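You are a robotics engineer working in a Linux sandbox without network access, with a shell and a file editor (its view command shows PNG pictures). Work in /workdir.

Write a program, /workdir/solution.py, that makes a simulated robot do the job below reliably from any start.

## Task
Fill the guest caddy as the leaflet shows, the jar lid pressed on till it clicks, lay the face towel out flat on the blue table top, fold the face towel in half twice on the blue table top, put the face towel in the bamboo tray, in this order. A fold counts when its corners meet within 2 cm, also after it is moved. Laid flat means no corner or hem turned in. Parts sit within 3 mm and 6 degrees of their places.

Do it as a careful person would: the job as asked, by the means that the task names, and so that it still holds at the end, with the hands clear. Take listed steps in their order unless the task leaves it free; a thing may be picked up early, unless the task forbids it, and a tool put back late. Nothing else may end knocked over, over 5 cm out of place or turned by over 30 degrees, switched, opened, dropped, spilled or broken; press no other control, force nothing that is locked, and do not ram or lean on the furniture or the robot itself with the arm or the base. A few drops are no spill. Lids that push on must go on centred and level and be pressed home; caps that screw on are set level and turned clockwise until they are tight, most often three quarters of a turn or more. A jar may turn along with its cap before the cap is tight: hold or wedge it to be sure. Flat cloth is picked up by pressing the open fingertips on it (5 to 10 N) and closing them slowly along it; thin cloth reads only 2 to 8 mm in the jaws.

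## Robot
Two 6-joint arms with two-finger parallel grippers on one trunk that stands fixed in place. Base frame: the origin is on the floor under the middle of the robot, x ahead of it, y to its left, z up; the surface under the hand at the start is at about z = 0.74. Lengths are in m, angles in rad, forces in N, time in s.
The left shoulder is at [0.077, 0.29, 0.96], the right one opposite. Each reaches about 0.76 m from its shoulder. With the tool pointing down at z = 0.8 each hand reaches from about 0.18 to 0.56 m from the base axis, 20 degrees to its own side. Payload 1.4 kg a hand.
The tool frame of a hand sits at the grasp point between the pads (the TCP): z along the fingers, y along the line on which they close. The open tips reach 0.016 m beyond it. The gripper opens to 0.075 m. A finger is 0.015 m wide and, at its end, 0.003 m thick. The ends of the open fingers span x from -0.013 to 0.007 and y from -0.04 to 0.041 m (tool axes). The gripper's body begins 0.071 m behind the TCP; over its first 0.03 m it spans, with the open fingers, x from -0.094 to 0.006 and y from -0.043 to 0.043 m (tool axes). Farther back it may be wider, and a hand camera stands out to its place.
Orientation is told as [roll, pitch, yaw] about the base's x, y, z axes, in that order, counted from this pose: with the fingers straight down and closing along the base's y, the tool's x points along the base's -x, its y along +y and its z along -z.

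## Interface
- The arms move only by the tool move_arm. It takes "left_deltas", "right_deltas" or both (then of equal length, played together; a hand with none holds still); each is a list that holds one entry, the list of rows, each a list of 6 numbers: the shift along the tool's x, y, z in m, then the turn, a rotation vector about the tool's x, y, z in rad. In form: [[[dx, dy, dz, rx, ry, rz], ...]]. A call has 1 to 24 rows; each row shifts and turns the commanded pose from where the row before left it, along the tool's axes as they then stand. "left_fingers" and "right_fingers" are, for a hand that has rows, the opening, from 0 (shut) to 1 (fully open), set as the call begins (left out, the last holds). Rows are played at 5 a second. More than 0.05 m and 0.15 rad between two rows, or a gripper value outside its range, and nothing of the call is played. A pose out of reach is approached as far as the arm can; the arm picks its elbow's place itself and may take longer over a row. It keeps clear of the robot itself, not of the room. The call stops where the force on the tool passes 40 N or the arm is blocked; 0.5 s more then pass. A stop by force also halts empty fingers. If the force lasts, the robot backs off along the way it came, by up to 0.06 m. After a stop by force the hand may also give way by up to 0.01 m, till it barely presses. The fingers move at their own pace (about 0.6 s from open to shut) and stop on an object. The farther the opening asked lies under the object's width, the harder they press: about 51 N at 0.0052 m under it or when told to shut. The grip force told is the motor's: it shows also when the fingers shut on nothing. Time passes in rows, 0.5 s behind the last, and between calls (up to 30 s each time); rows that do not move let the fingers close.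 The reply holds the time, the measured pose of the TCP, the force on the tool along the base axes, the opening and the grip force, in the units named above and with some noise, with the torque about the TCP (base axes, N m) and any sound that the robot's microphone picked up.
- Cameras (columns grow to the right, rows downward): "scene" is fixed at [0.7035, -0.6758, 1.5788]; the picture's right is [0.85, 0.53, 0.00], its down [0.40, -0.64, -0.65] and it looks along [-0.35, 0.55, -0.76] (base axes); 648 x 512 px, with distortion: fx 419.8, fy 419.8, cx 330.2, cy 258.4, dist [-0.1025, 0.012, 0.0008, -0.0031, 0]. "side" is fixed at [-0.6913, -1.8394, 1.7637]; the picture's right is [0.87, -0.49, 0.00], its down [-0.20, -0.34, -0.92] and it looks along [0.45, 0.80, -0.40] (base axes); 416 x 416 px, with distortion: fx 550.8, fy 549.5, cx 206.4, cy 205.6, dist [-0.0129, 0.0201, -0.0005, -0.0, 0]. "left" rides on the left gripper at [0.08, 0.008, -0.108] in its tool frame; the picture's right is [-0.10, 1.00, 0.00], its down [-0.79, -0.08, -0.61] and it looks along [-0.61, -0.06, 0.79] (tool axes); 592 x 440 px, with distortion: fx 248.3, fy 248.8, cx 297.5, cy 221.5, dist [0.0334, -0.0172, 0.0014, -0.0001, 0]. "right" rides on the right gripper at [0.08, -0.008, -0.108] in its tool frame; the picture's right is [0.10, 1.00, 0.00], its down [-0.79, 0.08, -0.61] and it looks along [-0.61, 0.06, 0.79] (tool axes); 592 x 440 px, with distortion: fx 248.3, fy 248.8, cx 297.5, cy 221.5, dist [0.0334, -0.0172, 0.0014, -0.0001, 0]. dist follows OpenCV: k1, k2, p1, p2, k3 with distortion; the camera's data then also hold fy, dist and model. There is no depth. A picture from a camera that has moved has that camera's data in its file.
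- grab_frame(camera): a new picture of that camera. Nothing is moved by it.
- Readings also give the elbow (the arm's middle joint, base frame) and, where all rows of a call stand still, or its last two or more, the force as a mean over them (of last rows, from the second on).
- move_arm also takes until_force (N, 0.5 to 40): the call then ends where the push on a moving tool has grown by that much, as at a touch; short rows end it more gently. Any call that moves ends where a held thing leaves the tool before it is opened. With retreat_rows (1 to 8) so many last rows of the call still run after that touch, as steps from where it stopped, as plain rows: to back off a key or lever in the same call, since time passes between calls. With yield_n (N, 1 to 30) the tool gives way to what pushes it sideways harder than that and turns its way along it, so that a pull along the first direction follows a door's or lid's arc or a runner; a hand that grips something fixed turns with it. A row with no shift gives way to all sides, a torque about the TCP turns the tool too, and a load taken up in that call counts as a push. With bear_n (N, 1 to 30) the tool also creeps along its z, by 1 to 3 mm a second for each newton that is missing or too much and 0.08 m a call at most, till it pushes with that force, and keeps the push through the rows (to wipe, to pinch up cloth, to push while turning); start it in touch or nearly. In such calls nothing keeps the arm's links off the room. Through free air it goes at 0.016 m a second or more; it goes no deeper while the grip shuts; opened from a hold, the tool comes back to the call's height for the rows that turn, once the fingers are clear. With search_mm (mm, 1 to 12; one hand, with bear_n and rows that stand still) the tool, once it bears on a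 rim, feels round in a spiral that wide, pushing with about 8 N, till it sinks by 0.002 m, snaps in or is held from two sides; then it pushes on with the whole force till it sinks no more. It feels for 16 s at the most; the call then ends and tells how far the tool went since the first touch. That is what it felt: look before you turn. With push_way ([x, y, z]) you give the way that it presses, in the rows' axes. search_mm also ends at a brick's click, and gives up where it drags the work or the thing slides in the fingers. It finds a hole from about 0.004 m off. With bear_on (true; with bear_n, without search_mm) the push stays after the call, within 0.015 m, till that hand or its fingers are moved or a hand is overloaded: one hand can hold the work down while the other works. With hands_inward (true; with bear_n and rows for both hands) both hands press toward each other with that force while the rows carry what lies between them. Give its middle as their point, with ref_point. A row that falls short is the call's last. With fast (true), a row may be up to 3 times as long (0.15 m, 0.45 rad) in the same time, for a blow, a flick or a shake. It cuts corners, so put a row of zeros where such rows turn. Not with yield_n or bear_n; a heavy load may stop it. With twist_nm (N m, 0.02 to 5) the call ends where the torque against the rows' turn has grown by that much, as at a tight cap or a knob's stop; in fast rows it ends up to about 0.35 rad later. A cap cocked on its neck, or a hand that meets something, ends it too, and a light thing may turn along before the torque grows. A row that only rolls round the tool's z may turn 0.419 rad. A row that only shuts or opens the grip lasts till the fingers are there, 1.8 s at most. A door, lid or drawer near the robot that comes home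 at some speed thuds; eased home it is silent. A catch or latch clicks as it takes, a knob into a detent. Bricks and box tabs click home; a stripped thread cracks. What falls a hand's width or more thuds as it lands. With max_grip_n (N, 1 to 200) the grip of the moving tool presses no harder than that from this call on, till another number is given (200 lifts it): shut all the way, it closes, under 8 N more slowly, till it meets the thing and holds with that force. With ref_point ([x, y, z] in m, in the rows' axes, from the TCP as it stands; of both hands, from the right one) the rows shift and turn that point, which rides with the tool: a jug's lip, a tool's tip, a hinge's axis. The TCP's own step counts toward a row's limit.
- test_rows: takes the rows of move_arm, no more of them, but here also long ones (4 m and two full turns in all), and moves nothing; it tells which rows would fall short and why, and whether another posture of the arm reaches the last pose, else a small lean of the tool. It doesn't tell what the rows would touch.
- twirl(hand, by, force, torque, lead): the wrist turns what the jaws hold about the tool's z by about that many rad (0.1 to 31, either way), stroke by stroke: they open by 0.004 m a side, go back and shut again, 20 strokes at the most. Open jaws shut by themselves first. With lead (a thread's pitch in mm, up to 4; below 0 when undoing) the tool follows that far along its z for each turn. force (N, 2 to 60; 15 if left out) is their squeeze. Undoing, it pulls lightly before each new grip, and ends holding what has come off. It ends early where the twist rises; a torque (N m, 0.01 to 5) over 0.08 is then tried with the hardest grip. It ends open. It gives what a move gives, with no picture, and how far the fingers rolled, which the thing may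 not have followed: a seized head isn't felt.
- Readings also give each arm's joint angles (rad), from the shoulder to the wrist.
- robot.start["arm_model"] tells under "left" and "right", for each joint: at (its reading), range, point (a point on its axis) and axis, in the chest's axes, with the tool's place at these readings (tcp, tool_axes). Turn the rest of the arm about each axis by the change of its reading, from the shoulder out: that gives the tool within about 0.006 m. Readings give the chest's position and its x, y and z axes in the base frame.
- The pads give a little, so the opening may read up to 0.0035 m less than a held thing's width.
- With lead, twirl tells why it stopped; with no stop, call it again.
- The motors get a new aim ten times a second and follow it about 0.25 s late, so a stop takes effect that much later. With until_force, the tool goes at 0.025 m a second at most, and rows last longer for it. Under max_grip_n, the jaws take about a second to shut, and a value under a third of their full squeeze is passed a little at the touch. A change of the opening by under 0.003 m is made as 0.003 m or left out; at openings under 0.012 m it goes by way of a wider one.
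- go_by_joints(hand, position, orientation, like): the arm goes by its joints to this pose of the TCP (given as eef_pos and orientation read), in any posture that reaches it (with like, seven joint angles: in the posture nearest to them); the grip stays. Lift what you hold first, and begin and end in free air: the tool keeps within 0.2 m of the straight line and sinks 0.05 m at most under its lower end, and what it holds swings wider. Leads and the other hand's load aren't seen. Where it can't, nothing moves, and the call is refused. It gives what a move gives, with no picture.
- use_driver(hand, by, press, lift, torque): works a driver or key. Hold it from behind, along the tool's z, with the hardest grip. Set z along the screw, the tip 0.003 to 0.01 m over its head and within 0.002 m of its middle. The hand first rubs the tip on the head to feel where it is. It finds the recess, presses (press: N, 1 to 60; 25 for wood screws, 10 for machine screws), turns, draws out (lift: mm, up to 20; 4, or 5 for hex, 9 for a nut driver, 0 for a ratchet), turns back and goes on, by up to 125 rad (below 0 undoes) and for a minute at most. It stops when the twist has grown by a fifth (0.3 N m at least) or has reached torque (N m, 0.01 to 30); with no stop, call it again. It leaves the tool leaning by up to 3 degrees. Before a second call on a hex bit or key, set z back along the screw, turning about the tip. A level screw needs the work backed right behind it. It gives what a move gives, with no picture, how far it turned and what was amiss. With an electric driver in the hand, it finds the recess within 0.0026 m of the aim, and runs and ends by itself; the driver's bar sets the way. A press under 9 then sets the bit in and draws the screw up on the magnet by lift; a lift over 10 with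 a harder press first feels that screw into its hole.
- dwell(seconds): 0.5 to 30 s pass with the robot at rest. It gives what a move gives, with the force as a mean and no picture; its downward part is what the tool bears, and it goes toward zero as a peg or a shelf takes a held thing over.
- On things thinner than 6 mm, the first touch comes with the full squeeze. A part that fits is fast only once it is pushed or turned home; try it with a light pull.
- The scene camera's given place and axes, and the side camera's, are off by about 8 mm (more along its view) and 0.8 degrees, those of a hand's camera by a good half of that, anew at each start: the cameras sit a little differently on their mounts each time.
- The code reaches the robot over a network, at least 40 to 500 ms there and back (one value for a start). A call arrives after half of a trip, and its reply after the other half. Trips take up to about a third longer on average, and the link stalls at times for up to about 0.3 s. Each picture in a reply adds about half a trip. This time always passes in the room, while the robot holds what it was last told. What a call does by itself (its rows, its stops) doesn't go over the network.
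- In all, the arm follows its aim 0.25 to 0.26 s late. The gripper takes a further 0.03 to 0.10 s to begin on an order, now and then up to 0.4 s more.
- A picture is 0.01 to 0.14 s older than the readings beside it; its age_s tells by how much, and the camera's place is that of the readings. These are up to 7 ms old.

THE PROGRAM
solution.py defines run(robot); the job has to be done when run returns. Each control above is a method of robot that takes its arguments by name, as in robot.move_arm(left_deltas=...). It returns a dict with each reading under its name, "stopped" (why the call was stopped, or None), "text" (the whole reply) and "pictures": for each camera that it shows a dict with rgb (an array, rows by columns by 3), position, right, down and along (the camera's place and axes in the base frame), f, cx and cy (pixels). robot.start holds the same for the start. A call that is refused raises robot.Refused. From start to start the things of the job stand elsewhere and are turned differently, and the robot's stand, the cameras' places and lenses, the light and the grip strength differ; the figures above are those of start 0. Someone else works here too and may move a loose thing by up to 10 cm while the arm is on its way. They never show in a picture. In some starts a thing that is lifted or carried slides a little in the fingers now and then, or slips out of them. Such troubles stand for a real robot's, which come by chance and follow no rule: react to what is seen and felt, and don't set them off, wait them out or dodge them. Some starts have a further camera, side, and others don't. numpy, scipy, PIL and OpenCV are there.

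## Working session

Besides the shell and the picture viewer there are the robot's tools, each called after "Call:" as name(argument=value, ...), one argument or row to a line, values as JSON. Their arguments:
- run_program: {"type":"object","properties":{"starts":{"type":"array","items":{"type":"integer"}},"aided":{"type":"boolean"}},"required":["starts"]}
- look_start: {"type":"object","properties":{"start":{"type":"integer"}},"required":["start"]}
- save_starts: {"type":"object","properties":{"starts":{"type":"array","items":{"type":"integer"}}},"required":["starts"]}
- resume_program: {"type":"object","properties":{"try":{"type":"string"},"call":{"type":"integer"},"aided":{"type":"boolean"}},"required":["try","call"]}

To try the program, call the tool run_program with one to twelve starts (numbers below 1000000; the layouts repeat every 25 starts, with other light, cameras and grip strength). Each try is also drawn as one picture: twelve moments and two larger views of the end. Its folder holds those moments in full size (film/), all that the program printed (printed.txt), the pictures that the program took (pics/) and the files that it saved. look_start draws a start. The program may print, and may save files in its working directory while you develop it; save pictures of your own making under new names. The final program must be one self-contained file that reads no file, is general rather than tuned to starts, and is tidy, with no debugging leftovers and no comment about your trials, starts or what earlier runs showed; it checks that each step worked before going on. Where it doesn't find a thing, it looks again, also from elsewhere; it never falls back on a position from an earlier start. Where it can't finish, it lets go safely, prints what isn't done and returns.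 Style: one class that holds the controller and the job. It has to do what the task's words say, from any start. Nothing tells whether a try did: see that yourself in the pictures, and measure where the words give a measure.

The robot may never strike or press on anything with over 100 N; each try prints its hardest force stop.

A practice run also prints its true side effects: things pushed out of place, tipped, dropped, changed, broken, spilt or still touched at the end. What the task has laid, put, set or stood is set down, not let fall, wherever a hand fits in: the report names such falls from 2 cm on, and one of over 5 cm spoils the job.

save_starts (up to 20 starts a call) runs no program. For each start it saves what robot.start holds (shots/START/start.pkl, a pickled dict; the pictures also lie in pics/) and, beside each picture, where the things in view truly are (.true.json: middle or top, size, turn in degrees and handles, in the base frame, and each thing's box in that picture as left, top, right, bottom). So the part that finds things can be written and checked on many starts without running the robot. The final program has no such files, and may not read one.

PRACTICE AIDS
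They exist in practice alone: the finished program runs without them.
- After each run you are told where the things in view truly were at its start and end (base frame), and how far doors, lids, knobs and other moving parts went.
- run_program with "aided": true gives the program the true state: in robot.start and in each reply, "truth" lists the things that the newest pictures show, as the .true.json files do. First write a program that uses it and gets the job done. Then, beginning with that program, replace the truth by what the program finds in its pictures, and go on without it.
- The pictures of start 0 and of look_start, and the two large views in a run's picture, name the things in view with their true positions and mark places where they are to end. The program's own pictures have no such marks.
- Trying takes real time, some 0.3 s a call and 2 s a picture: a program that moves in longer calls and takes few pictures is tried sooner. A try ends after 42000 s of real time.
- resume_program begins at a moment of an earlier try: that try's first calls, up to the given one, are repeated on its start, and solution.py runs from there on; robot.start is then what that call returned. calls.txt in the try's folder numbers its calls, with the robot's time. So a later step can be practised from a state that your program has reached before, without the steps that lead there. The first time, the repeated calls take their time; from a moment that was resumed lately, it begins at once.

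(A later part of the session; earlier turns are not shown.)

```bash
cd /workdir; grep -l "('lid', \[425.0, 221.0, 827.0\]" runs/*/log.txt;  grep -l "('lid', \[273.0, 49.0, 763.0\]" runs/*/log.txt; grep -l "('soap', \[74.0" runs/*/log.txt;  grep -l "('soap', \[341.0, 161.0, 751.0\], 180" runs/*/log.txt; for f in $(grep -l PARTS runs/0[3-8]*/log.txt); do echo "$f $(grep -c 'left the tool' $f) $(grep PARTS $f | tail -1 | grep -oE '\[-?[0-9.]+, -?[0-9.]+, -?[0-9.]+\]' | tr -d '[],' | awk '{d=sqrt($1*$1+$2*$2+$3*$3); if(d>m)m=d} END{print m}')"; done | awk '$3>3' ; grep -l PARTS runs/0[3-8]*/log.txt | cut -c6-8 | uniq -c | tr '\n' ' '; cat src/50_core.py | sed -n 1,60p; grep -n "def covered" -A10 src/*.py
```

```text
runs/051_start23/log.txt
runs/051_start23/log.txt
runs/050_start19/log.txt
runs/050_start19/log.txt
runs/049_start10/log.txt 0 334.606
runs/049_start18/log.txt 0 243.099
runs/049_start2/log.txt 0 223.682
runs/049_start20/log.txt 0 213.697
runs/049_start22/log.txt 0 229.045
runs/049_start24/log.txt 0 256.862
runs/049_start3/log.txt 0 246.674
runs/049_start37/log.txt 0 342.111
runs/049_start42/log.txt 0 336.106
runs/049_start5/log.txt 0 247.454
runs/050_start10/log.txt 0 334.606
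runs/050_start24/log.txt 0 283.867
runs/050_start3/log.txt 2 246.674
runs/050_start42/log.txt 0 231.63
runs/050_start5/log.txt 0 250.113
runs/051_start13/log.txt 1 237.489
runs/051_start18/log.txt 0 203.891
runs/051_start23/log.txt 0 220.647
runs/051_start24/log.txt 0 3.04138
runs/051_start3/log.txt 2 272.377
runs/053_start126/log.txt 0 275.02
runs/053_start131/log.txt 0 337.82
runs/053_start140/log.txt 2 299.086
runs/081_start822/log.txt 2 238.586
     12 049      12 050      12 051       7 052      12 053       6 055       5 056       1 057       4 075      12 081 

# ---------------------------------------------------------------------------- the controller

# What the filter holds.  For each arm: the lasting and the passing errors of its joint readings,
# the turn and shift of its camera on the mount, and the shift of the whole arm.  Then x, y and
# yaw of the caddy and of the tray.
LASTING = {"left": np.arange(0, 6), "right": np.arange(21, 27)}
PASSING = {"left": np.arange(6, 12), "right": np.arange(27, 33)}
MOUNT = {"left": np.arange(12, 18), "right": np.arange(33, 39)}
SHIFT = {"left": np.arange(18, 21), "right": np.arange(39, 42)}
LANDMARK = {"caddy": np.arange(42, 45), "tray": np.arange(45, 48)}
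PASSING_SPREAD = np.array([0.0015, 0.002, 0.002, 0.002, 0.002, 0.003])

STIFFNESS = np.array([80.0, 80.0, 80.0, 40.0, 10.0, 10.0])   # of the joints, N m per rad
LAG = np.array([0.004, 0.016, 0.009, 0.01, 0.007, 0.007])    # of a joint behind its aim, rad

# Where the hands look from at first: x, y, yaw and pitch.
LOOKOUTS = {
    "left": [(0.38, 0.26, 0.0, 0.25), (0.37, 0.42, 1.2, 0.0), (0.36, 0.2, -1.1, 0.0),
             (0.27, 0.44, 0.1, 0.0)],
    "right": [(0.29, -0.36, 0.0, 0.05), (0.39, -0.42, -0.9, 0.0), (0.38, -0.34, 0.9, 0.0),
              (0.39, -0.08, 0.8, 0.25)]}
PITCHES = (0.0, 0.15, 0.3, 0.45, 0.6, 0.7, -0.2, -0.4, -0.6)


class GuestCaddyJob:
    """The robot's controller, and the job in terms of it."""

    def __init__(self, robot):
        self.robot, self.reading = robot, robot.start
        chest = np.array(robot.start["chest position"])
        self.arms = {hand: chain(robot.start["arm_model"][hand], chest) for hand in HANDS}
        self.aims = {hand: self.angles(hand) for hand in HANDS}
        self.adrift = set()
        self.sag, self.lag = dict.fromkeys(HANDS, np.zeros(6)), dict.fromkeys(HANDS, LAG)
        self.last_seen = dict(self.aims)
        self.mean, self.spread = np.zeros(48), np.zeros((48, 48))
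        self.cameras, self.table = {}, {}
        for hand in HANDS:
            self.reset(LASTING[hand], [0.02, 0.02, 0.025, 0.05, 0.05, 0.05])
            self.reset(SHIFT[hand], [0.003] * 3)
            # Straight ahead of the shoulder the readings put the TCP within millimetres, so the
            # two errors largely cancel there.
            arm = self.arms[hand]
            ahead = reach(arm, at(arm.points[0] + [0.34, 0.0, 0.0], TABLE + 0.06), DOWN)[0]
            tcp, _, *joints = forward(arm, ahead)
            tie = np.eye(len(self.mean))
            tie[np.ix_(SHIFT[hand], LASTING[hand])] = -jacobian(tcp, *joints)[3:]
            self.spread = tie @ self.spread @ tie.T
            self.reset(PASSING[hand], PASSING_SPREAD)
            self.reset(MOUNT[hand], [0.008] * 3 + [0.005] * 3)
            view = make_view(robot.start["pictures"][hand])
            p, axes = self.read_pose(hand)
            self.cameras[hand] = ((view.place - p) @ axes, view.axes @ axes)
            self.table[hand] = np.array([130.0, 145.0, 160.0])
        self.fingers_seen = set()
        self.things, self.held = {}, {}
        self.seated, self.shifted, self.heard = [], [], []
        self.table_front = self.leaflet = self.heap = None
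src/50_core.py:170:    def covered(self, view, *but):
src/50_core.py-171-        """Mask of what hides other things in the view: the robot and the parts."""
src/50_core.py-172-        things = [(name, thing.p, thing.axes) for name, thing in self.things.items()
src/50_core.py-173-                  if name in SEATS and name not in but and name not in self.held]
src/50_core.py-174-        for name, grip in self.held.items():
src/50_core.py-175-            if name not in but and grip.hand == view.hand:
src/50_core.py-176-                things.append((name, view.tcp + view.tool @ grip.p, view.tool @ grip.axes))
src/50_core.py-177-        return hidden_by(view, things)
src/50_core.py-178-
src/50_core.py-179-    def see_landmark(self, view, name):
src/50_core.py-180-        """Fits the caddy or the tray where it is known to be; failing that, wherever it shows."""
```

```bash
cd /workdir && python - <<'E'
import sys; sys.path.insert(0,'dev')
from ed import edit
edit('src/20_shapes.py',
("""    "jar": shape(["white"], [[circle(0.0218""","""    "soap on side": shape(["pink"], [[ring(0.027, 0.0105, 0.003, z, 16) for z in (0.001, 0.036)]],
                          (0.028, 0.011, 0.037), period=np.pi),
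    "soap on end": shape(["pink"], [[ring(0.018, 0.0105, 0.003, z, 16) for z in (0.001, 0.055)]],
                         (0.0185, 0.011, 0.056), period=np.pi),
    "jar": shape(["white"], [[circle(0.0218"""))
edit('src/65_parts.py',
("""    def insert(self, name):""","""    def lay_soap_flat(self):
        \"\"\"Tips the soap over where a fall has left it standing on an edge; tells if it did.\"\"\"
        hand, place = "left", self.things["soap"].p
        self.travel({hand: self.vantage(hand, place + circle(0.06, 0.0))}, OPENING)
        view, seeds = self.look(hand), [(*place[:2], yaw) for yaw in np.arange(0.0, np.pi, np.pi / 8)]
        found = {looks: locate(view, looks, seeds, self.covered(view, "soap"), place[2])
                 for looks in ("soap", "soap on side", "soap on end")}
        looks = max(found, key=lambda looks: (found[looks].score if found[looks] else -1.0)
                    + 0.05 * (looks == "soap"))
        if looks == "soap" or found[looks].score < 0.6:
            return False
        thing, solids, pushes = found[looks], self.solids("soap"), []
        top = thing.p + (SHAPES[looks].size[2] - 0.008) * UP
        for way, turn, pitch in product(np.outer([1, -1], thing.axes[:, 1]), (0.0, np.pi), PITCHES):
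            poses = [tip_at(top + far * way, tool_axes(yaw_of(thing.axes) + turn, pitch))
                     for far in (-0.028, 0.018)]
            room = min(self.room(hand, pose, 0.0, 0.03, solids) for pose in poses)
            landing = gaps(np.array([thing.p + 0.035 * way + 0.01 * UP]), solids).min()
            pushes.append((min(room, 0.015) + 0.3 * min(landing, 0.04) - 0.005 * abs(pitch), room, poses))
        _, room, (first, last) = max(pushes, key=lambda push: push[0])
        if room < 0.003:
            raise Trouble("no room to lay the soap flat")
        self.travel({hand: raised(first, 0.03)}, 0.0)
        del self.things["soap"]
        self.go(hand, first, last, raised(last, 0.04), step=0.006)
        return True

    def insert(self, name):"""),
("""                    self.stand_up(name)
                elif self.plan_hold""","""                    self.stand_up(name)
                elif name == "soap" and attempt and self.lay_soap_flat():
                    continue
                elif self.plan_hold"""))
E
sed -n 1,74p src/55_move.py; sed -n 118,130p src/55_move.py; cd dev; python - <<'E'
from lib import *
for r in ('081_start822','081_start803','081_start807','081_start820'):
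    D=run_log(r); S=states(r)
    for k in [k for k in sorted(S) if k<75][:22]:
        J=job_at(D,S,k)
        if 'soap' not in J.things or 'soap' in J.held or D['calls'][k-1][1]['camera']!='left': continue
        v=J.look('left'); pl=J.things['soap'].p
        seeds=[(*pl[:2],y) for y in np.arange(0,np.pi,np.pi/8)]
        f={l:locate(v,l,seeds,J.covered(v,'soap'),pl[2]) for l in ('soap','soap on side','soap on end')}
        if any(f.values()): print(r,k,'cam z %.2f'%v.place[2],[round(t.score,2) if t else None for t in f.values()])
E
```

```text
    # ------------------------------------------------------------------------ moving

    def play(self, aims, fingers=None, **options):
        """Takes the hands' aims through lists of joint angles, one row each; tells of a stop."""
        aims = {hand: np.array([self.aims[hand], *angles]) for hand, angles in aims.items()}
        while True:
            rows = {hand: self.rows(hand, angles) for hand, angles in aims.items()}
            long = np.any([(norm(r[:, :3]) > 0.048) | (norm(r[:, 3:]) > 0.145)
                           for r in rows.values()], 0)
            if not long.any():
                break
            i = np.flatnonzero(long)
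            aims = {hand: np.insert(q, i + 1, (q[i] + q[i + 1]) / 2, 0) for hand, q in aims.items()}
        for hand, opening in (fingers or {}).items():
            options[hand + "_fingers"] = float(np.clip(opening / OPENING, 0.0, 1.0))
        for first in range(0, len(long), 24):
            for hand in aims:
                options[hand + "_deltas"] = [rows[hand][first:first + 24].tolist()]
            self.reading = self.robot.move_arm(**options)
            self.heard.append(self.reading.get("heard", ""))
            stop = self.reading["stopped"] or next(
                (key for key in self.reading if "out of reach" in key), None)
            for hand in aims:
                self.aims[hand] = aims[hand][:first + 25][-1]
                if stop or "bear_n" in options:
                    self.aims[hand] = self.angles(hand)
                    self.adrift.add(hand)
            if stop:
                break
        return stop

    def rows(self, hand, angles):
        poses = [forward(self.arms[hand], q)[:2] for q in angles]
        return np.array([[*(p2 - p1) @ axes1, *rotvec(axes1.T @ axes2)]
                         for (p1, axes1), (p2, axes2) in zip(poses, poses[1:])])

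    def force(self, hand):
        return np.array(self.reading.get(hand + "_mean force", self.reading[hand + "_wrist_force"]))

    def route(self, hand, poses, counts):
        """Joint angles along even arcs round the shoulder through true poses, in so many steps."""
        arm, angles = self.true_arm(hand), [self.angles(hand)]
        for (p, axes), count in zip(poses, counts):
            begin, (end, miss) = angles[-1], reach(arm, p, axes, 0.02)
            if miss > 0.004:
                raise Trouble(f"the {hand} hand cannot reach {np.round(p, 3)}")
            here, there = (forward(arm, q)[0] - arm.points[0] for q in (begin, end))
            swing = wrap(heading(there) - heading(here))
            for share in np.arange(1, count + 1) / count:
                q = begin + share * (end - begin)
                offset = yawed(share * swing) @ (here + share * (there @ yawed(swing) - here))
                angles.append(inverse(arm, arm.points[0] + offset, forward(arm, q)[1], q, 0.02)[0])
        return np.array(angles)

    def routes(self, paths, step):
        """Routes of equal length for hands that move together."""
        counts = []
        for hand, poses in paths.items():
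            stops = [self.pose(hand), *poses]
            counts.append([max(1.0, norm(p2 - p1) / step, norm(rotvec(axes2 @ axes1.T)) / 0.12)
                           for (p1, axes1), (p2, axes2) in zip(stops, stops[1:])])
        counts = np.ceil(np.max(counts, 0) - 1e-3).astype(int)
        return {hand: self.route(hand, poses, counts) for hand, poses in paths.items()}

    def lead(self, hand, angles):
        """How far the aim has to be ahead of the joints, for their friction, at each of the angles.
        It begins with how far it is ahead now."""
        most = self.lag[hand]
        leads = [np.clip(self.aims[hand] - self.sag[hand] - angles[0], -most, most)]
        for step in np.diff(angles, axis=0):
            leads.append(np.clip(leads[-1] + 4 * step, -most, most))
        return np.array(leads)

            q = self.angles(hand)
            wanted = inverse(self.true_arm(hand), *pose, q)[0]
            before, after = self.lead(hand, [q, wanted])
            change = wanted - q + 0.7 * (after - before)
            self.play({hand: [self.aims[hand] + share * change for share in (0.7, 1.0, 1.0)]})

    def go(self, hand, *poses, opening=None, **options):
        fingers = None if opening is None else {hand: opening}
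        return self.move({hand: poses}, fingers=fingers, **options)

    def grip(self, openings, rows=3, **options):
        """Opens or shuts fingers while the hands stand still."""
        return self.play({hand: [self.aims[hand]] * rows for hand in openings}, openings, **options)
081_start822 15 cam z 0.89 [0.93, 0.62, 0.64]
081_start822 17 cam z 0.85 [0.88, np.float64(0.69), np.float64(0.57)]
081_start822 34 cam z 0.89 [0.93, 0.54, 0.74]
081_start822 36 cam z 0.85 [0.93, 0.56, 0.6]
081_start822 53 cam z 0.84 [0.62, 0.89, 0.68]
081_start822 55 cam z 0.84 [0.57, 0.66, 0.59]
081_start803 33 cam z 0.95 [0.91, 0.53, 0.55]
081_start803 36 cam z 0.90 [0.92, 0.53, 0.65]
081_start803 40 cam z 0.92 [0.89, 0.52, 0.56]
081_start803 48 cam z 0.95 [0.9, 0.59, 0.55]
081_start803 51 cam z 0.90 [0.85, 0.58, 0.51]
081_start807 50 cam z 0.90 [0.83, 0.51, 0.79]
081_start807 52 cam z 0.86 [0.91, 0.51, 0.32]
081_start820 33 cam z 0.93 [0.87, 0.56, 0.59]
081_start820 35 cam z 0.89 [0.89, 0.48, 0.53]
```

```bash
cd /workdir/dev; cat > x36r.py <<'E'
def main(robot):
    J = resumed(robot); LIMIT[0] = 100
    exec(DO, globals(), dict(J=J))
    log('PARTS', [n + in_seat(J, n)[1:] for n in SEATS])
run = tapped(main)
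E
python - <<'E'
from lib import *
print([k for k in sorted(states('081_start822')) if 40<k<56])
E
python rs2.py 081_start822 52 x36r.py "DO='''log(J.lay_soap_flat()); J.seat_part('soap')'''" && echo ok; cat g11.py
```

```text
[45, 47, 49, 51, 53, 55]
ok
# gates against the truth: g11.py STEP RUNS
import re,glob,ast,sys,numpy as np
rows=[]
for d in sorted(sum((glob.glob('/workdir/runs/%s_start*'%r) for r in sys.argv[2:]),[])):
    step=''; r=None
    for l in open(d+'/log.txt'):
        if m:=re.match(r'\[(\d+) \d+\] (\w+)\.end .*near (\[.*?\]) wide (\d+)',l): step=m[2]; w=int(m[4]) if step!='f1' else max(ast.literal_eval(m[3])); r=None
        if (m:=re.match(r'\[(\d+) \d+\] see_towel neat (\[.*?\]) .*sides (\[.*?\]) missing (\[.*?\]) misfit (\d+) rag (\[.*?\])',l)) and step==sys.argv[1] and r is None:
            r=dict(id=d.split('/')[-1].replace('start','')+':'+m[1],w=w,t=' '.join(m[i].replace(' ','').ljust(n) for i,n in ((3,18),(4,14),(5,3),(6,11),(2,6))),g=''); rows.append(r)
        if (m:=re.search(r'\] GAP \w* ?(\[.*?\])',l)) and r: r['g']=m[1]
for r in sorted(rows,key=lambda r:r['w']):
    if r['w']<29: print(r['id'].ljust(12),r['w'],r['t'],r['g'])
```

Call:
resume_program(
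  try="081_start822",
  call=52,
  aided=true,
)

```text
start 822: the program ran to its end; ended at 428 s after 188 calls; force stops 0; side effects: none; picture: runs/085_start822/film.png
truly, at the start (base frame, m): tooth mug middle [0.509, 0.397, 0.782], turned -149.0 degrees; balm jar middle [0.465, 0.228, 0.767], turned -82.0 degrees; soap dish middle [0.382, 0.166, 0.753], turned -118.0 degrees; lotion bottle middle [0.409, -0.054, 0.784], turned -62.0 degrees; guest soap middle [0.451, 0.303, 0.751], turned -56.0 degrees; jar lid middle [0.359, 0.295, 0.747], turned 161.0 degrees; face towel middle [0.512, -0.163, 0.761], its own corners [[0.564, -0.047, 0.743], [0.557, -0.204, 0.743], [0.56, -0.257, 0.744], [0.383, -0.108, 0.749]], 33% lying open; blue table top top [0.68, -0.12, 0.74], turned -90.0 degrees; bamboo tray top [0.505, -0.47, 0.745], turned -90.0 degrees
truly, at the end (base frame, m): tooth mug middle [0.509, 0.397, 0.782], turned -149.0 degrees; balm jar middle [0.466, 0.227, 0.767], turned -82.0 degrees; soap dish middle [0.581, 0.16, 0.761], turned -90.0 degrees; lotion bottle middle [0.409, -0.054, 0.784], turned -62.0 degrees; guest soap middle [0.454, 0.327, 0.758], turned -109.0 degrees; jar lid middle [0.359, 0.295, 0.747], turned 161.0 degrees; face towel middle [0.512, -0.163, 0.761], its own corners [[0.564, -0.047, 0.743], [0.557, -0.204, 0.743], [0.56, -0.257, 0.744], [0.383, -0.108, 0.749]], 33% lying open; blue table top top [0.68, -0.12, 0.74], turned -90.0 degrees; bamboo tray top [0.505, -0.47, 0.745], turned -90.0 degrees; guest caddy middle [0.58, 0.19, 0.751], turned -90.0 degrees; bamboo tray middle [0.505, -0.47, 0.751], turned -90.0 degrees; leaflet middle [0.79, 0.092, 0.873], turned -93.0 degrees
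Caddy: missed the soap
Trouble(f"the {name} is not in its seat")
<run_path>.Trouble: the soap is not in its seat
```

```bash
cd /workdir/dev; ./last.sh; for s in f1 f2 tray; do echo == $s; python g11.py $s 081 080 079 2>&1 | cut -c1-170; done
```

```text
01:00:36
runs/085_start822
[56 94] True
[57 94] SCENE [('mug',[509.0,397.0,782.0],0),('jar',[466.0,227.0,767.0],0),('dish',[581.0,160.0,761.0],0),('bottle',[409.0,-54.0,784.0],0),('soap',[43
[66 108] see_part soap 0.67 z0.740
[66 108] find ['caddy none','tray [0.9,0.9,0.0] 0.1deg','dish [-1.5,-0.7,0.0] 0.1deg','jar [0.6,-0.4,0.0]','lid [0.5,-0.1,0.0]','bottle [2.9,-5.5,0.0]
[66 108] plan_hold soap 0 {'yaw': 0.214,'pitch': 0.3,'put_yaw': 0.002,'put_pitch': 0.3,'value': 0.012}
[68 111] fit_part soap [6.6,0.7,0.0] 19.3deg share 0.28 n 28 tilt 0 ['caddy']
[68 111] see_part soap 0.61 z0.740
[68 111] fit_part soap [16.2,3.3,0.0] 10.1deg share 0.39 n 41 tilt 0 ['caddy']
[68 111] plan_hold soap 0 {'yaw': 0.054,'pitch': 0.6,'put_yaw': 0.002,'put_pitch': 0.6,'value': 0.01}
[70 113] fit_part soap [16.2,3.3,0.0] 10.1deg share 0.24 n 25 tilt 0 ['caddy']
[70 113] see_part soap NOT FOUND
[78 126] see_part soap 0.67 z0.740
[78 126] find ['caddy none','tray [0.9,0.9,0.0] 0.1deg','dish [-1.3,-0.9,0.0] 0.1deg','jar [0.6,-0.4,0.0]','lid [0.5,-0.1,0.0]','bottle [2.9,-5.5,0.0]
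[78 126] plan_hold soap 0 {'yaw': -0.429,'pitch': 0.45,'put_yaw': 0.002,'put_pitch': 0.45,'value': 0.011}
[80 129] fit_part soap [5.1,0.3,0.0] -17.6deg share 0.31 n 33 tilt 0 ['caddy']
[80 129] see_part soap 0.63 z0.740
[80 129] fit_part soap [0.8,-2.3,0.0] -15.5deg share 0.36 n 37 tilt 0 ['caddy']
[82 131] fit_part soap [0.8,-2.3,0.0] -15.5deg share 0.40 n 41 tilt 0 ['caddy']
[82 131] see_part soap 0.59 z0.740
[83 135] TROUBLE in pick missed the soap
[84 135] SCENE [('mug',[509.0,397.0,782.0],0),('jar',[466.0,227.0,767.0],0),('dish',[581.0,160.0,761.0],0),('bottle',[409.0,-54.0,784.0],0),('soap',[4
[96 152] see_part soap 0.69 z0.740
[96 152] find ['caddy none','tray [1.0,0.9,0.0] 0.1deg','dish [-1.5,-0.9,0.0] 0.1deg','jar [0.6,-0.4,0.0]','lid [0.5,-0.1,0.0]','bottle [2.9,-5.5,0.0]
[101 164] SCENE [('mug',[509.0,397.0,782.0],0),('jar',[466.0,227.0,767.0],0),('dish',[581.0,160.0,761.0],0),('bottle',[409.0,-54.0,784.0],0),('soap',[
[110 178] see_part soap 0.71 z0.740
[110 178] find ['caddy none','tray [1.0,0.8,0.0] 0.1deg','dish [-1.6,-1.3,0.0] 0.1deg','jar [0.6,-0.4,0.0]','lid [0.5,-0.1,0.0]','bottle [2.9,-5.5,0.0
[115 191] SCENE [('mug',[509.0,397.0,782.0],0),('jar',[466.0,227.0,767.0],0),('dish',[581.0,160.0,761.0],0),('bottle',[409.0,-54.0,784.0],0),('soap',[
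[124 205] see_part soap 0.66 z0.740
[124 205] find ['caddy none','tray [1.0,0.7,0.0] 0.1deg','dish [-1.5,-1.5,0.0] 0.0deg','jar [0.6,-0.4,0.0]','lid [0.5,-0.1,0.0]','bottle [2.9,-5.5,0.0
[129 217] SCENE [('mug',[509.0,397.0,782.0],0),('jar',[466.0,227.0,767.0],0),('dish',[581.0,160.0,761.0],0),('bottle',[409.0,-54.0,784.0],0),('soap',[
[138 231] see_part soap 0.71 z0.740
[138 231] find ['caddy none','tray [1.0,0.7,0.0] 0.1deg','dish [-1.7,-1.6,0.0] 0.1deg','jar [0.6,-0.4,0.0]','lid [0.5,-0.1,0.0]','bottle [2.9,-5.5,0.0
[143 243] SCENE [('mug',[509.0,397.0,782.0],0),('jar',[466.0,227.0,767.0],0),('dish',[581.0,160.0,761.0],0),('bottle',[409.0,-54.0,784.0],0),('soap',[
[152 257] see_part soap 0.73 z0.740
[152 257] find ['caddy none','tray [1.0,0.7,0.0] 0.1deg','dish [-1.8,-1.5,0.0] 0.1deg','jar [0.6,-0.4,0.0]','lid [0.5,-0.1,0.0]','bottle [2.9,-5.5,0.0
[157 268] SCENE [('mug',[509.0,397.0,782.0],0),('jar',[466.0,227.0,767.0],0),('dish',[581.0,160.0,761.0],0),('bottle',[409.0,-54.0,784.0],0),('soap',[
[166 283] see_part soap 0.70 z0.740
[166 283] find ['caddy none','tray [1.0,0.7,0.0] 0.1deg','dish [-1.9,-1.2,0.0] 0.1deg','jar [0.6,-0.4,0.0]','lid [0.5,-0.1,0.0]','bottle [2.9,-5.5,0.0
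[171 295] SCENE [('mug',[509.0,397.0,782.0],0),('jar',[466.0,227.0,767.0],0),('dish',[581.0,160.0,761.0],0),('bottle',[409.0,-54.0,784.0],0),('soap',[
[180 310] see_part soap 0.63 z0.740
[180 310] find ['caddy none','tray [1.0,0.7,0.0] 0.1deg','dish [-1.6,-1.5,0.0] 0.0deg','jar [0.6,-0.4,0.0]','lid [0.5,-0.1,0.0]','bottle [2.9,-5.5,0.0
[185 322] SCENE [('mug',[509.0,397.0,782.0],0),('jar',[466.0,227.0,767.0],0),('dish',[581.0,160.0,761.0],0),('bottle',[409.0,-54.0,784.0],0),('soap',[
[194 336] see_part soap 0.69 z0.740
[194 336] find ['caddy none','tray [1.0,0.7,0.0] 0.1deg','dish [-1.6,-1.6,0.0] 0.0deg','jar [0.6,-0.4,0.0]','lid [0.5,-0.1,0.0]','bottle [2.9,-5.5,0.0
[199 349] SCENE [('mug',[509.0,397.0,782.0],0),('jar',[466.0,227.0,767.0],0),('dish',[581.0,160.0,761.0],0),('bottle',[409.0,-54.0,784.0],0),('soap',[
[208 363] see_part soap 0.69 z0.740
[208 363] find ['caddy none','tray [1.0,0.6,0.0] 0.1deg','dish [-1.7,-1.5,0.0] 0.0deg','jar [0.6,-0.4,0.0]','lid [0.5,-0.1,0.0]','bottle [2.9,-5.5,0.0
[213 375] SCENE [('mug',[509.0,397.0,782.0],0),('jar',[466.0,227.0,767.0],0),('dish',[581.0,160.0,761.0],0),('bottle',[409.0,-54.0,784.0],0),('soap',[
[222 389] see_part soap 0.68 z0.740
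[222 389] find ['caddy none','tray [1.0,0.6,0.0] 0.1deg','dish [-1.9,-1.4,0.0] 0.0deg','jar [0.6,-0.4,0.0]','lid [0.5,-0.1,0.0]','bottle [2.9,-5.5,0.0
[227 402] SCENE [('mug',[509.0,397.0,782.0],0),('jar',[466.0,227.0,767.0],0),('dish',[581.0,160.0,761.0],0),('bottle',[409.0,-54.0,784.0],0),('soap',[
[236 416] see_part soap 0.68 z0.740
[236 416] find ['caddy none','tray [1.0,0.6,0.0] 0.1deg','dish [-1.8,-1.7,0.0] 0.0deg','jar [0.6,-0.4,0.0]','lid [0.5,-0.1,0.0]','bottle [2.9,-5.5,0.0
[240 428] Traceback (most recent call last):
<run_path>.Trouble: the soap is not in its seat

== f1
080_751:89   4 [293,150,297,147]  [3,1,8,3]      6   [4,9,4]     [1]    
079_615:421  5 [294,147,298,151]  [2,3,6,7]      6   [6,6,9]     [1]    
080_740:150  5 [298,146,296,145]  [2,3,7,5]      5   [8,8,7]     [1]    
079_581:286  6 [295,149,297,149]  [2,1,6,6]      5   [4,9,9]     [1]    
079_606:278  6 [293,151,299,148]  [1,1,7,6]      6   [4,8,6]     [1]    
079_615:67   6 [290,149,302,151]  [1,1,12,8]     9   [7,13,9]    [1]    
079_631:221  6 [294,143,296,148]  [3,2,5,8]      7   [10,6,10]   [1]    
079_640:255  6 [299,149,299,149]  [4,1,5,5]      4   [5,6,7]     [1]    
080_715:447  6 [296,146,300,149]  [6,4,6,8]      7   [10,6,9]    [1]    
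080_765:224  6 [299,149,298,151]  [4,0,6,6]      4   [9,6,8]     [1]    
081_812:417  6 [297,152,297,142]  [1,2,8,6]      6   [5,10,7]    [1]    
079_556:441  7 [296,144,296,150]  [4,3,7,7]      7   [6,7,8]     [1]    
079_590:200  7 [303,146,296,148]  [6,1,5,4]      8   [5,7,6]     [1]    
079_665:420  7 [297,149,301,148]  [1,2,10,8]     8   [6,11,10]   [1]    
080_776:202  7 [302,148,292,147]  [2,3,6,5]      7   [7,9,9]     [1]    
081_812:878  7 [297,145,294,145]  [1,7,7,6]      6   [16,8,6]    [1]    
079_556:125  8 [297,141,298,150]  [1,1,6,8]      10  [9,7,10]    [1]    
079_581:116  8 [297,147,295,151]  [0,4,7,6]      6   [10,10,8]   [1]    
079_615:190  8 [301,137,296,155]  [7,3,5,3]      7   [10,5,4]    [1]    
079_681:119  8 [296,141,297,150]  [1,1,6,6]      10  [12,7,8]    [1]    
079_690:493  8 [297,148,294,150]  [3,0,8,9]      8   [3,8,11]    [1]    
080_715:123  8 [295,149,297,149]  [2,2,7,7]      6   [6,9,7]     [1]    
080_731:124  8 [298,142,295,150]  [1,1,5,6]      6   [7,8,8]     [1]    
080_740:269  8 [302,149,293,145]  [13,3,3,2]     10  [6,4,4]     [1]    
080_801:463  8 [296,147,297,147]  [2,3,8,4]      9   [7,10,6]    [1]    
081_820:304  8 [298,145,296,147]  [6,3,6,7]      6   [8,6,8]     [1]    
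081_823:688  8 [298,139,296,149]  [3,1,6,6]      6   [6,7,6]     [1]    
079_631:478  9 [295,146,298,147]  [1,1,6,7]      6   [3,7,7]     [1]    
079_690:243  9 [296,148,296,142]  [1,0,8,6]      10  [4,7,5]     [1]    
079_701:91   9 [294,150,296,143]  [1,0,10,4]     7   [4,12,5]    [1]    
079_701:277  9 [285,136,292,143]  [1,1,6,6]      20  [38,7,7]    []     
079_701:376  9 [296,150,297,146]  [1,1,6,6]      5   [5,8,7]     [1]    
080_706:267  9 [298,154,297,139]  [3,3,6,7]      6   [4,7,10]    [1]    
080_706:432  9 [294,150,296,149]  [1,1,7,7]      6   [5,8,9]     [1]    
080_726:87   9 [295,143,300,148]  [0,3,9,5]      6   [8,11,7]    [1]    
080_765:386  9 [299,142,300,152]  [4,1,7,4]      5   [10,8,5]    [1]    
080_776:351  9 [296,150,297,147]  [2,3,7,5]      5   [6,9,7]     [1]    
080_790:135  9 [299,135,297,154]  [11,4,5,6]     9   [7,6,10]    [1]    
081_803:550  9 [295,146,295,142]  [0,1,6,7]      9   [5,7,8]     [1]    
081_803:781  9 [295,146,296,146]  [2,1,7,7]      6   [6,7,9]     [1]    
081_805:716  9 [296,147,297,146]  [2,1,6,7]      6   [4,7,8]     [1]    
081_807:240  9 [295,149,301,149]  [2,7,10,5]     6   [12,12,6]   [1]    
081_807:643  9 [289,149,299,141]  [4,0,8,10]     7   [5,10,11]   [1]    
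081_817:514  9 [294,148,297,143]  [2,1,7,9]      7   [7,8,10]    [1]    
081_824:468  9 [299,150,299,145]  [3,3,5,11]     8   [6,6,14]    [1]    
079_681:354  10 [297,143,295,148]  [2,3,4,7]      7   [5,5,9]     [1]    
080_726:303  10 [301,150,302,145]  [8,7,9,6]      6   [12,12,7]   [1]    
080_756:484  10 [298,142,297,150]  [12,1,7,10]    9   [6,8,13]    [1]    
081_814:344  10 [295,143,295,145]  [3,3,9,6]      7   [8,11,8]    [1]    
081_817:765  10 [295,145,297,147]  [1,8,5,6]      5   [14,7,9]    [1]    
080_756:95   11 [296,136,296,152]  [2,1,5,7]      6   [9,7,8]     [1]    
080_781:240  11 [296,151,295,145]  [8,2,6,6]      7   [5,6,9]     [1]    
081_819:211  11 [291,146,297,148]  [4,2,10,4]     7   [7,13,4]    [1]    
081_820:570  11 [294,145,298,146]  [14,1,6,4]     11  [7,8,4]     [1]    
081_824:320  11 [305,150,301,149]  [7,0,8,5]      6   [5,10,7]    [1]    
079_656:91   12 [300,140,293,147]  [9,1,4,6]      8   [6,6,7]     [1]    
079_656:287  12 [295,146,298,146]  [2,2,7,6]      6   [4,7,6]     [1]    
080_706:90   12 [296,146,296,147]  [3,3,5,5]      6   [8,6,8]     [1]    
080_731:373  12 [300,151,295,145]  [8,3,3,9]      9   [7,4,14]    [1]    
080_765:66   12 [299,147,300,146]  [0,4,10,6]     7   [8,12,7]    [1]    
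080_781:93   12 [294,144,299,147]  [3,3,7,4]      10  [10,8,7]    [1]    
081_814:496  12 [297,145,296,149]  [6,5,5,7]      7   [12,7,10]   [1]    
081_823:509  12 [300,148,294,145]  [1,1,5,5]      10  [4,7,7]     [1]    
079_690:68   13 [299,146,300,150]  [0,1,10,6]     7   [10,14,8]   [1]    
080_790:328  13 [299,146,298,150]  [1,2,4,5]      4   [4,5,8]     [1]    
081_814:208  13 [284,142,292,143]  [0,1,11,6]     8   [7,13,7]    [1]    
081_817:200  13 [293,148,297,135]  [0,10,12,6]    9   [16,14,7]   [1]    
081_823:227  13 [287,145,298,142]  [3,1,12,9]     8   [4,17,9]    []     
081_823:383  13 [294,147,301,147]  [1,1,8,8]      6   [6,13,11]   [1]    
079_606:71   14 [293,146,298,151]  [3,3,11,5]     8   [4,17,7]    []     
080_756:333  14 [291,151,296,147]  [12,3,8,12]    10  [6,9,18]    []     
080_781:391  15 [297,147,298,145]  [6,6,11,8]     8   [11,17,10]  []     
081_819:651  15 [294,149,297,145]  [4,2,6,5]      5   [7,8,6]     [1]    
080_726:543  16 [289,144,299,147]  [3,7,12,6]     9   [10,19,6]   []     
080_751:298  16 [296,146,302,149]  [0,2,6,9]      7   [8,7,14]    [1]    
081_824:697  16 [299,144,306,137]  [9,6,10,14]    10  [11,15,19]  []     
080_731:249  17 [301,147,302,149]  [12,7,8,6]     9   [13,11,15]  [1]    
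080_756:224  17 [297,152,301,142]  [1,1,6,13]     9   [7,6,24]    []     
080_715:255  20 [293,149,305,143]  [8,1,12,9]     9   [5,23,10]   []     
080_731:501  20 [299,143,304,150]  [4,5,6,11]     9   [10,9,22]   []     
081_812:704  20 [295,149,305,144]  [8,4,10,8]     8   [9,18,11]   []     
079_590:71   21 [295,143,300,146]  [2,2,12,8]     8   [5,19,9]    []     
079_590:403  22 [303,141,299,147]  [2,5,7,5]      6   [23,12,6]   [1]    
081_805:306  22 [299,148,304,141]  [6,9,10,16]    11  [13,18,25]  []     
079_640:97   25 [299,148,302,140]  [5,2,14,14]    13  [5,23,31]   []     
080_740:425  27 [297,145,300,144]  [3,1,8,10]     9   [6,8,27]    []     
== f2
080_790:157  14 [145,137,151,156]  [8,2,1,8]      5   [8,4,12]    [2,3]  [-7, 10]
081_823:707  15 [143,151,150,145]  [4,1,2,4]      2   [5,5,8]     [2,3]  [0, 0]
079_556:462  16 [143,140,153,157]  [8,4,1,6]      7   [7,6,11]    [2,3]  
079_690:516  16 [150,144,149,159]  [9,2,6,3]      7   [6,7,8]     [2,3]  
080_715:467  16 [147,149,156,153]  [4,2,3,4]      3   [5,6,8]     [2,3]  [-7, 13]
079_556:143  17 [145,156,160,155]  [5,7,6,6]      6   [17,13,10]  [2,3]  
081_803:803  17 [144,149,148,149]  [4,2,3,6]      4   [5,6,11]    [2,3]  [0, 0]
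081_807:665  17 [147,150,159,150]  [5,3,1,6]      4   [8,5,10]    [2,3]  [0, 0]
081_812:438  17 [148,151,153,150]  [7,4,2,4]      5   [7,5,8]     [2,3]  [0, 0]
081_820:323  17 [145,147,156,147]  [3,5,3,7]      5   [9,6,11]    [2,3]  [0, 0]
079_701:113  18 [147,155,156,145]  [6,6,4,5]      5   [10,10,10]  [2,3]  
080_706:111  18 [142,152,153,153]  [5,2,4,9]      6   [5,9,15]    [2,3]  [-14, 13]
080_756:356  18 [141,148,154,155]  [4,1,1,6]      4   [4,5,10]    [2,3]  [-13, 13]
080_765:408  18 [146,145,158,157]  [9,3,3,3]      6   [10,8,6]    [2,3]  [-7, 17]
080_776:220  18 [151,144,149,145]  [8,3,5,4]      5   [6,10,8]    [2,3]  [-6, 17]
080_776:368  18 [144,145,166,156]  [7,12,10,9]    12  [38,18,11]  [2]    [-1, 21]
080_781:259  18 [144,153,152,154]  [5,3,1,7]      5   [5,6,11]    [2,3]  [-8, 13]
080_740:290  19 [148,146,149,155]  [8,2,1,4]      5   [6,7,7]     [2,3]  [-9, 14]
080_765:85   19 [152,150,167,158]  [9,9,7,7]      7   [15,15,14]  [2,3]  [-8, 20]
081_805:738  19 [139,148,156,149]  [1,2,4,4]      4   [9,13,9]    [2,3]  [0, 0]
081_820:591  19 [142,146,157,149]  [3,0,3,7]      5   [5,8,11]    [2,3]  [0, 0]
081_823:530  19 [145,146,154,149]  [4,0,3,8]      5   [4,7,12]    [2,3]  [0, 0]
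079_606:300  20 [130,148,171,153]  [7,0,9,10]     8   [4,23,13]   [3]    
080_706:291  20 [142,155,158,159]  [5,12,10,10]   11  [30,18,15]  [2]    [-8, 18]
081_814:365  20 [145,142,153,151]  [6,2,2,7]      5   [8,7,14]    [2,3]  [0, 0]
081_817:790  20 [148,144,152,148]  [8,10,6,2]     7   [17,19,6]   [3]    
080_726:107  21 [150,134,162,153]  [8,13,2,8]     11  [24,4,16]   [2]    [-5, 23]
080_726:325  21 [144,146,146,156]  [7,14,7,7]     11  [28,23,12]  []     [-4, 17]
080_790:353  21 [146,147,152,148]  [5,1,1,8]      5   [5,4,12]    [2,3]  [-13, 15]
079_615:209  23 [139,145,153,160]  [11,2,6,8]     8   [10,12,12]  [2,3]  
081_824:489  23 [149,148,151,150]  [4,2,1,7]      5   [6,5,13]    [2,3]  [0, 0]
080_706:456  24 [142,157,164,153]  [5,9,10,9]     10  [21,19,12]  [2]    [-9, 23]
080_751:108  24 [143,146,160,148]  [6,2,2,5]      5   [5,11,9]    [2,3]  [-4, 25]
081_817:225  24 [142,135,152,151]  [6,8,0,4]      8   [14,5,8]    [2,3]  [0, 0]
081_817:536  24 [148,153,158,146]  [4,6,3,9]      6   [11,5,14]   [2,3]  [0, 0]
079_701:393  25 [149,146,156,147]  [9,1,7,3]      7   [5,15,7]    [2,3]  
080_756:117  25 [148,122,156,158]  [11,0,4,12]    8   [16,9,19]   []     
081_803:458  25 [146,151,152,149]  [5,2,5,7]      5   [4,17,9]    [3]    
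079_690:90   26 [137,144,156,161]  [10,0,8,7]     7   [6,22,11]   [3]    
080_751:318  26 [144,142,164,149]  [4,0,2,4]      3   [4,7,8]     [2,3]  [-4, 19]
081_803:573  26 [153,147,153,150]  [6,3,3,4]      4   [6,8,11]    [2,3]  [0, 0]
079_615:440  28 [142,146,161,161]  [9,0,2,8]      7   [4,10,14]   [2,3]  
079_681:371  28 [144,149,153,151]  [7,0,2,7]      5   [6,8,11]    [2,3]  
080_726:567  28 [130,144,172,149]  [7,2,14,9]     11  [4,19,15]   []     [2, 35]
080_801:483  28 [144,145,166,152]  [3,5,2,8]      5   [9,7,14]    [2,3]  [-1, 28]
== tray
080_765:434  14 [152,156,154,152]  [5,7,8,6]      6   [17,12,11]  [2,3]  [18, 8]
080_790:381  14 [148,162,151,150]  [3,4,8,2]      6   [7,14,8]    [2,3]  [16, 5]
080_740:315  15 [149,162,148,155]  [7,5,7,5]      6   [9,11,10]   [2,3]  [15, 3]
080_790:184  15 [150,157,153,155]  [6,6,9,2]      7   [12,14,9]   [2,3]  [13, 6]
081_823:737  15 [152,157,153,146]  [3,9,5,8]      6   [17,8,14]   [2,3]  [0, 0]
081_803:831  16 [151,155,152,149]  [6,6,10,6]     7   [8,15,11]   [2,3]  [0, 0]
080_781:286  17 [155,161,151,153]  [5,7,8,3]      6   [10,13,8]   [2,3]  [15, 3]
080_776:245  18 [153,161,147,154]  [8,6,8,7]      6   [11,13,13]  [2,3]  [18, 4]
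081_812:468  18 [156,167,148,151]  [3,8,7,10]     8   [12,11,17]  []     
080_715:494  19 [157,159,150,150]  [2,10,4,3]     7   [17,9,7]    [2,3]  [17, 7]
081_820:619  19 [141,161,152,147]  [5,8,9,11]     8   [12,14,19]  [3]    [0, 0]
080_726:134  20 [151,172,150,156]  [4,9,7,10]     7   [15,11,17]  [2]    [23, 5]
080_756:533  20 [155,156,155,148]  [2,7,12,10]    8   [12,19,17]  [2,3]  [18, 6]
081_820:352  20 [146,167,149,146]  [5,5,12,8]     9   [7,17,14]   []     
080_706:136  21 [156,162,153,151]  [5,7,11,3]     8   [10,17,9]   [2,3]  [16, 7]
080_756:381  21 [151,173,149,145]  [5,9,10,0]     7   [13,18,6]   [2]    [12, 4]
080_765:110  21 [155,175,157,152]  [6,11,8,4]     8   [22,13,10]  [2]    [21, 9]
080_751:133  23 [150,170,152,150]  [3,6,10,7]     8   [10,16,13]  [2,3]  [26, 4]
081_814:393  23 [154,160,150,146]  [6,9,5,6]      6   [17,8,11]   [3]    [0, 0]
080_726:353  25 [154,164,149,158]  [5,13,4,9]     10  [34,7,18]   [2]    
080_751:344  25 [150,173,149,156]  [4,7,5,6]      5   [13,8,12]   [2]    [17, 2]
080_776:395  26 [152,174,156,159]  [9,14,6,8]     11  [27,10,15]  [2]    
```

```bash
cd /workdir; ls src dev | head -150; wc -l src/*.py
```

```text
dev:
base.py
build.sh
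cam.py
colstat.py
cs
do1.txt
do2.txt
do3.txt
do4.txt
do5.txt
do6.txt
do7.txt
do8.txt
drops.py
e1.py
e2.py
e3.py
e3x.py
ed.py
errm.py
f1p.py
f2.py
firsts.py
folds.py
g10.py
g11.py
g12.py
g13.py
g2.py
g3.py
g4.py
g5.py
g6.py
g7.py
g8.py
g9.py
gap_075.pkl
gap_080.pkl
harness.py
hp.py
last.sh
lays.py
ld.py
lg.sh
lib.py
lk.py
lks.sh
looks_052.pkl
looks_053.pkl
looks_054.pkl
looks_055.pkl
mk_gap.py
mk_held.py
mk_looks.py
mk_tab.py
montage.py
pics.py
qc.py
qc_052.pkl
qc_053.pkl
qc_055.pkl
rf.sh
rh.sh
rr.sh
rs.py
rs2.py
see.sh
seq.sh
sights.py
sim.py
smoke.py
snaps.sh
spy.py
src_050
src_054
src_055
src_056
src_057
src_066
src_071
src_073
src_075
src_079
src_080
src_081
src_old_api
stack.py
t_a.py
t_arms.py
t_ch.py
t_cl.py
t_cl2.py
t_cor.py
t_d30.py
t_d32.py
t_dry.py
t_err.py
t_ev.py
t_f1.py
t_f1s.py
t_f2.py
t_f3.py
t_fall.py
t_filt.py
t_fing.py
t_flat.py
t_flat2.py
t_flip.py
t_fric.py
t_full.py
t_gap.py
t_gap2.py
t_gap3.py
t_h3.py
t_half.py
t_half2.py
t_half3.py
t_hang.py
t_heap.py
t_held.py
t_held2.py
t_held3.py
t_held4.py
t_hv.py
t_js.py
t_kp.py
t_lab.py
t_lag.py
t_lag2.py
t_lag3.py
t_lay.py
t_lay2.py
t_lays.py
t_leaf.py
t_looks.py
t_low.py
t_miss.py
t_near.py
t_ov.py
t_own.py
t_pe.py
t_pin.py
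t_pj.py
t_plan.py
t_plan2.py
t_plan3.py
t_press.py
t_put.py
t_qc.py
    29 src/00_head.py
   139 src/10_geom.py
   121 src/20_shapes.py
   318 src/30_vision.py
   260 src/35_cloth.py
   123 src/37_body.py
   219 src/50_core.py
   130 src/55_move.py
   139 src/57_plan.py
   133 src/60_find.py
   358 src/65_parts.py
   576 src/70_towel.py
    30 src/90_job.py
  2575 total
```

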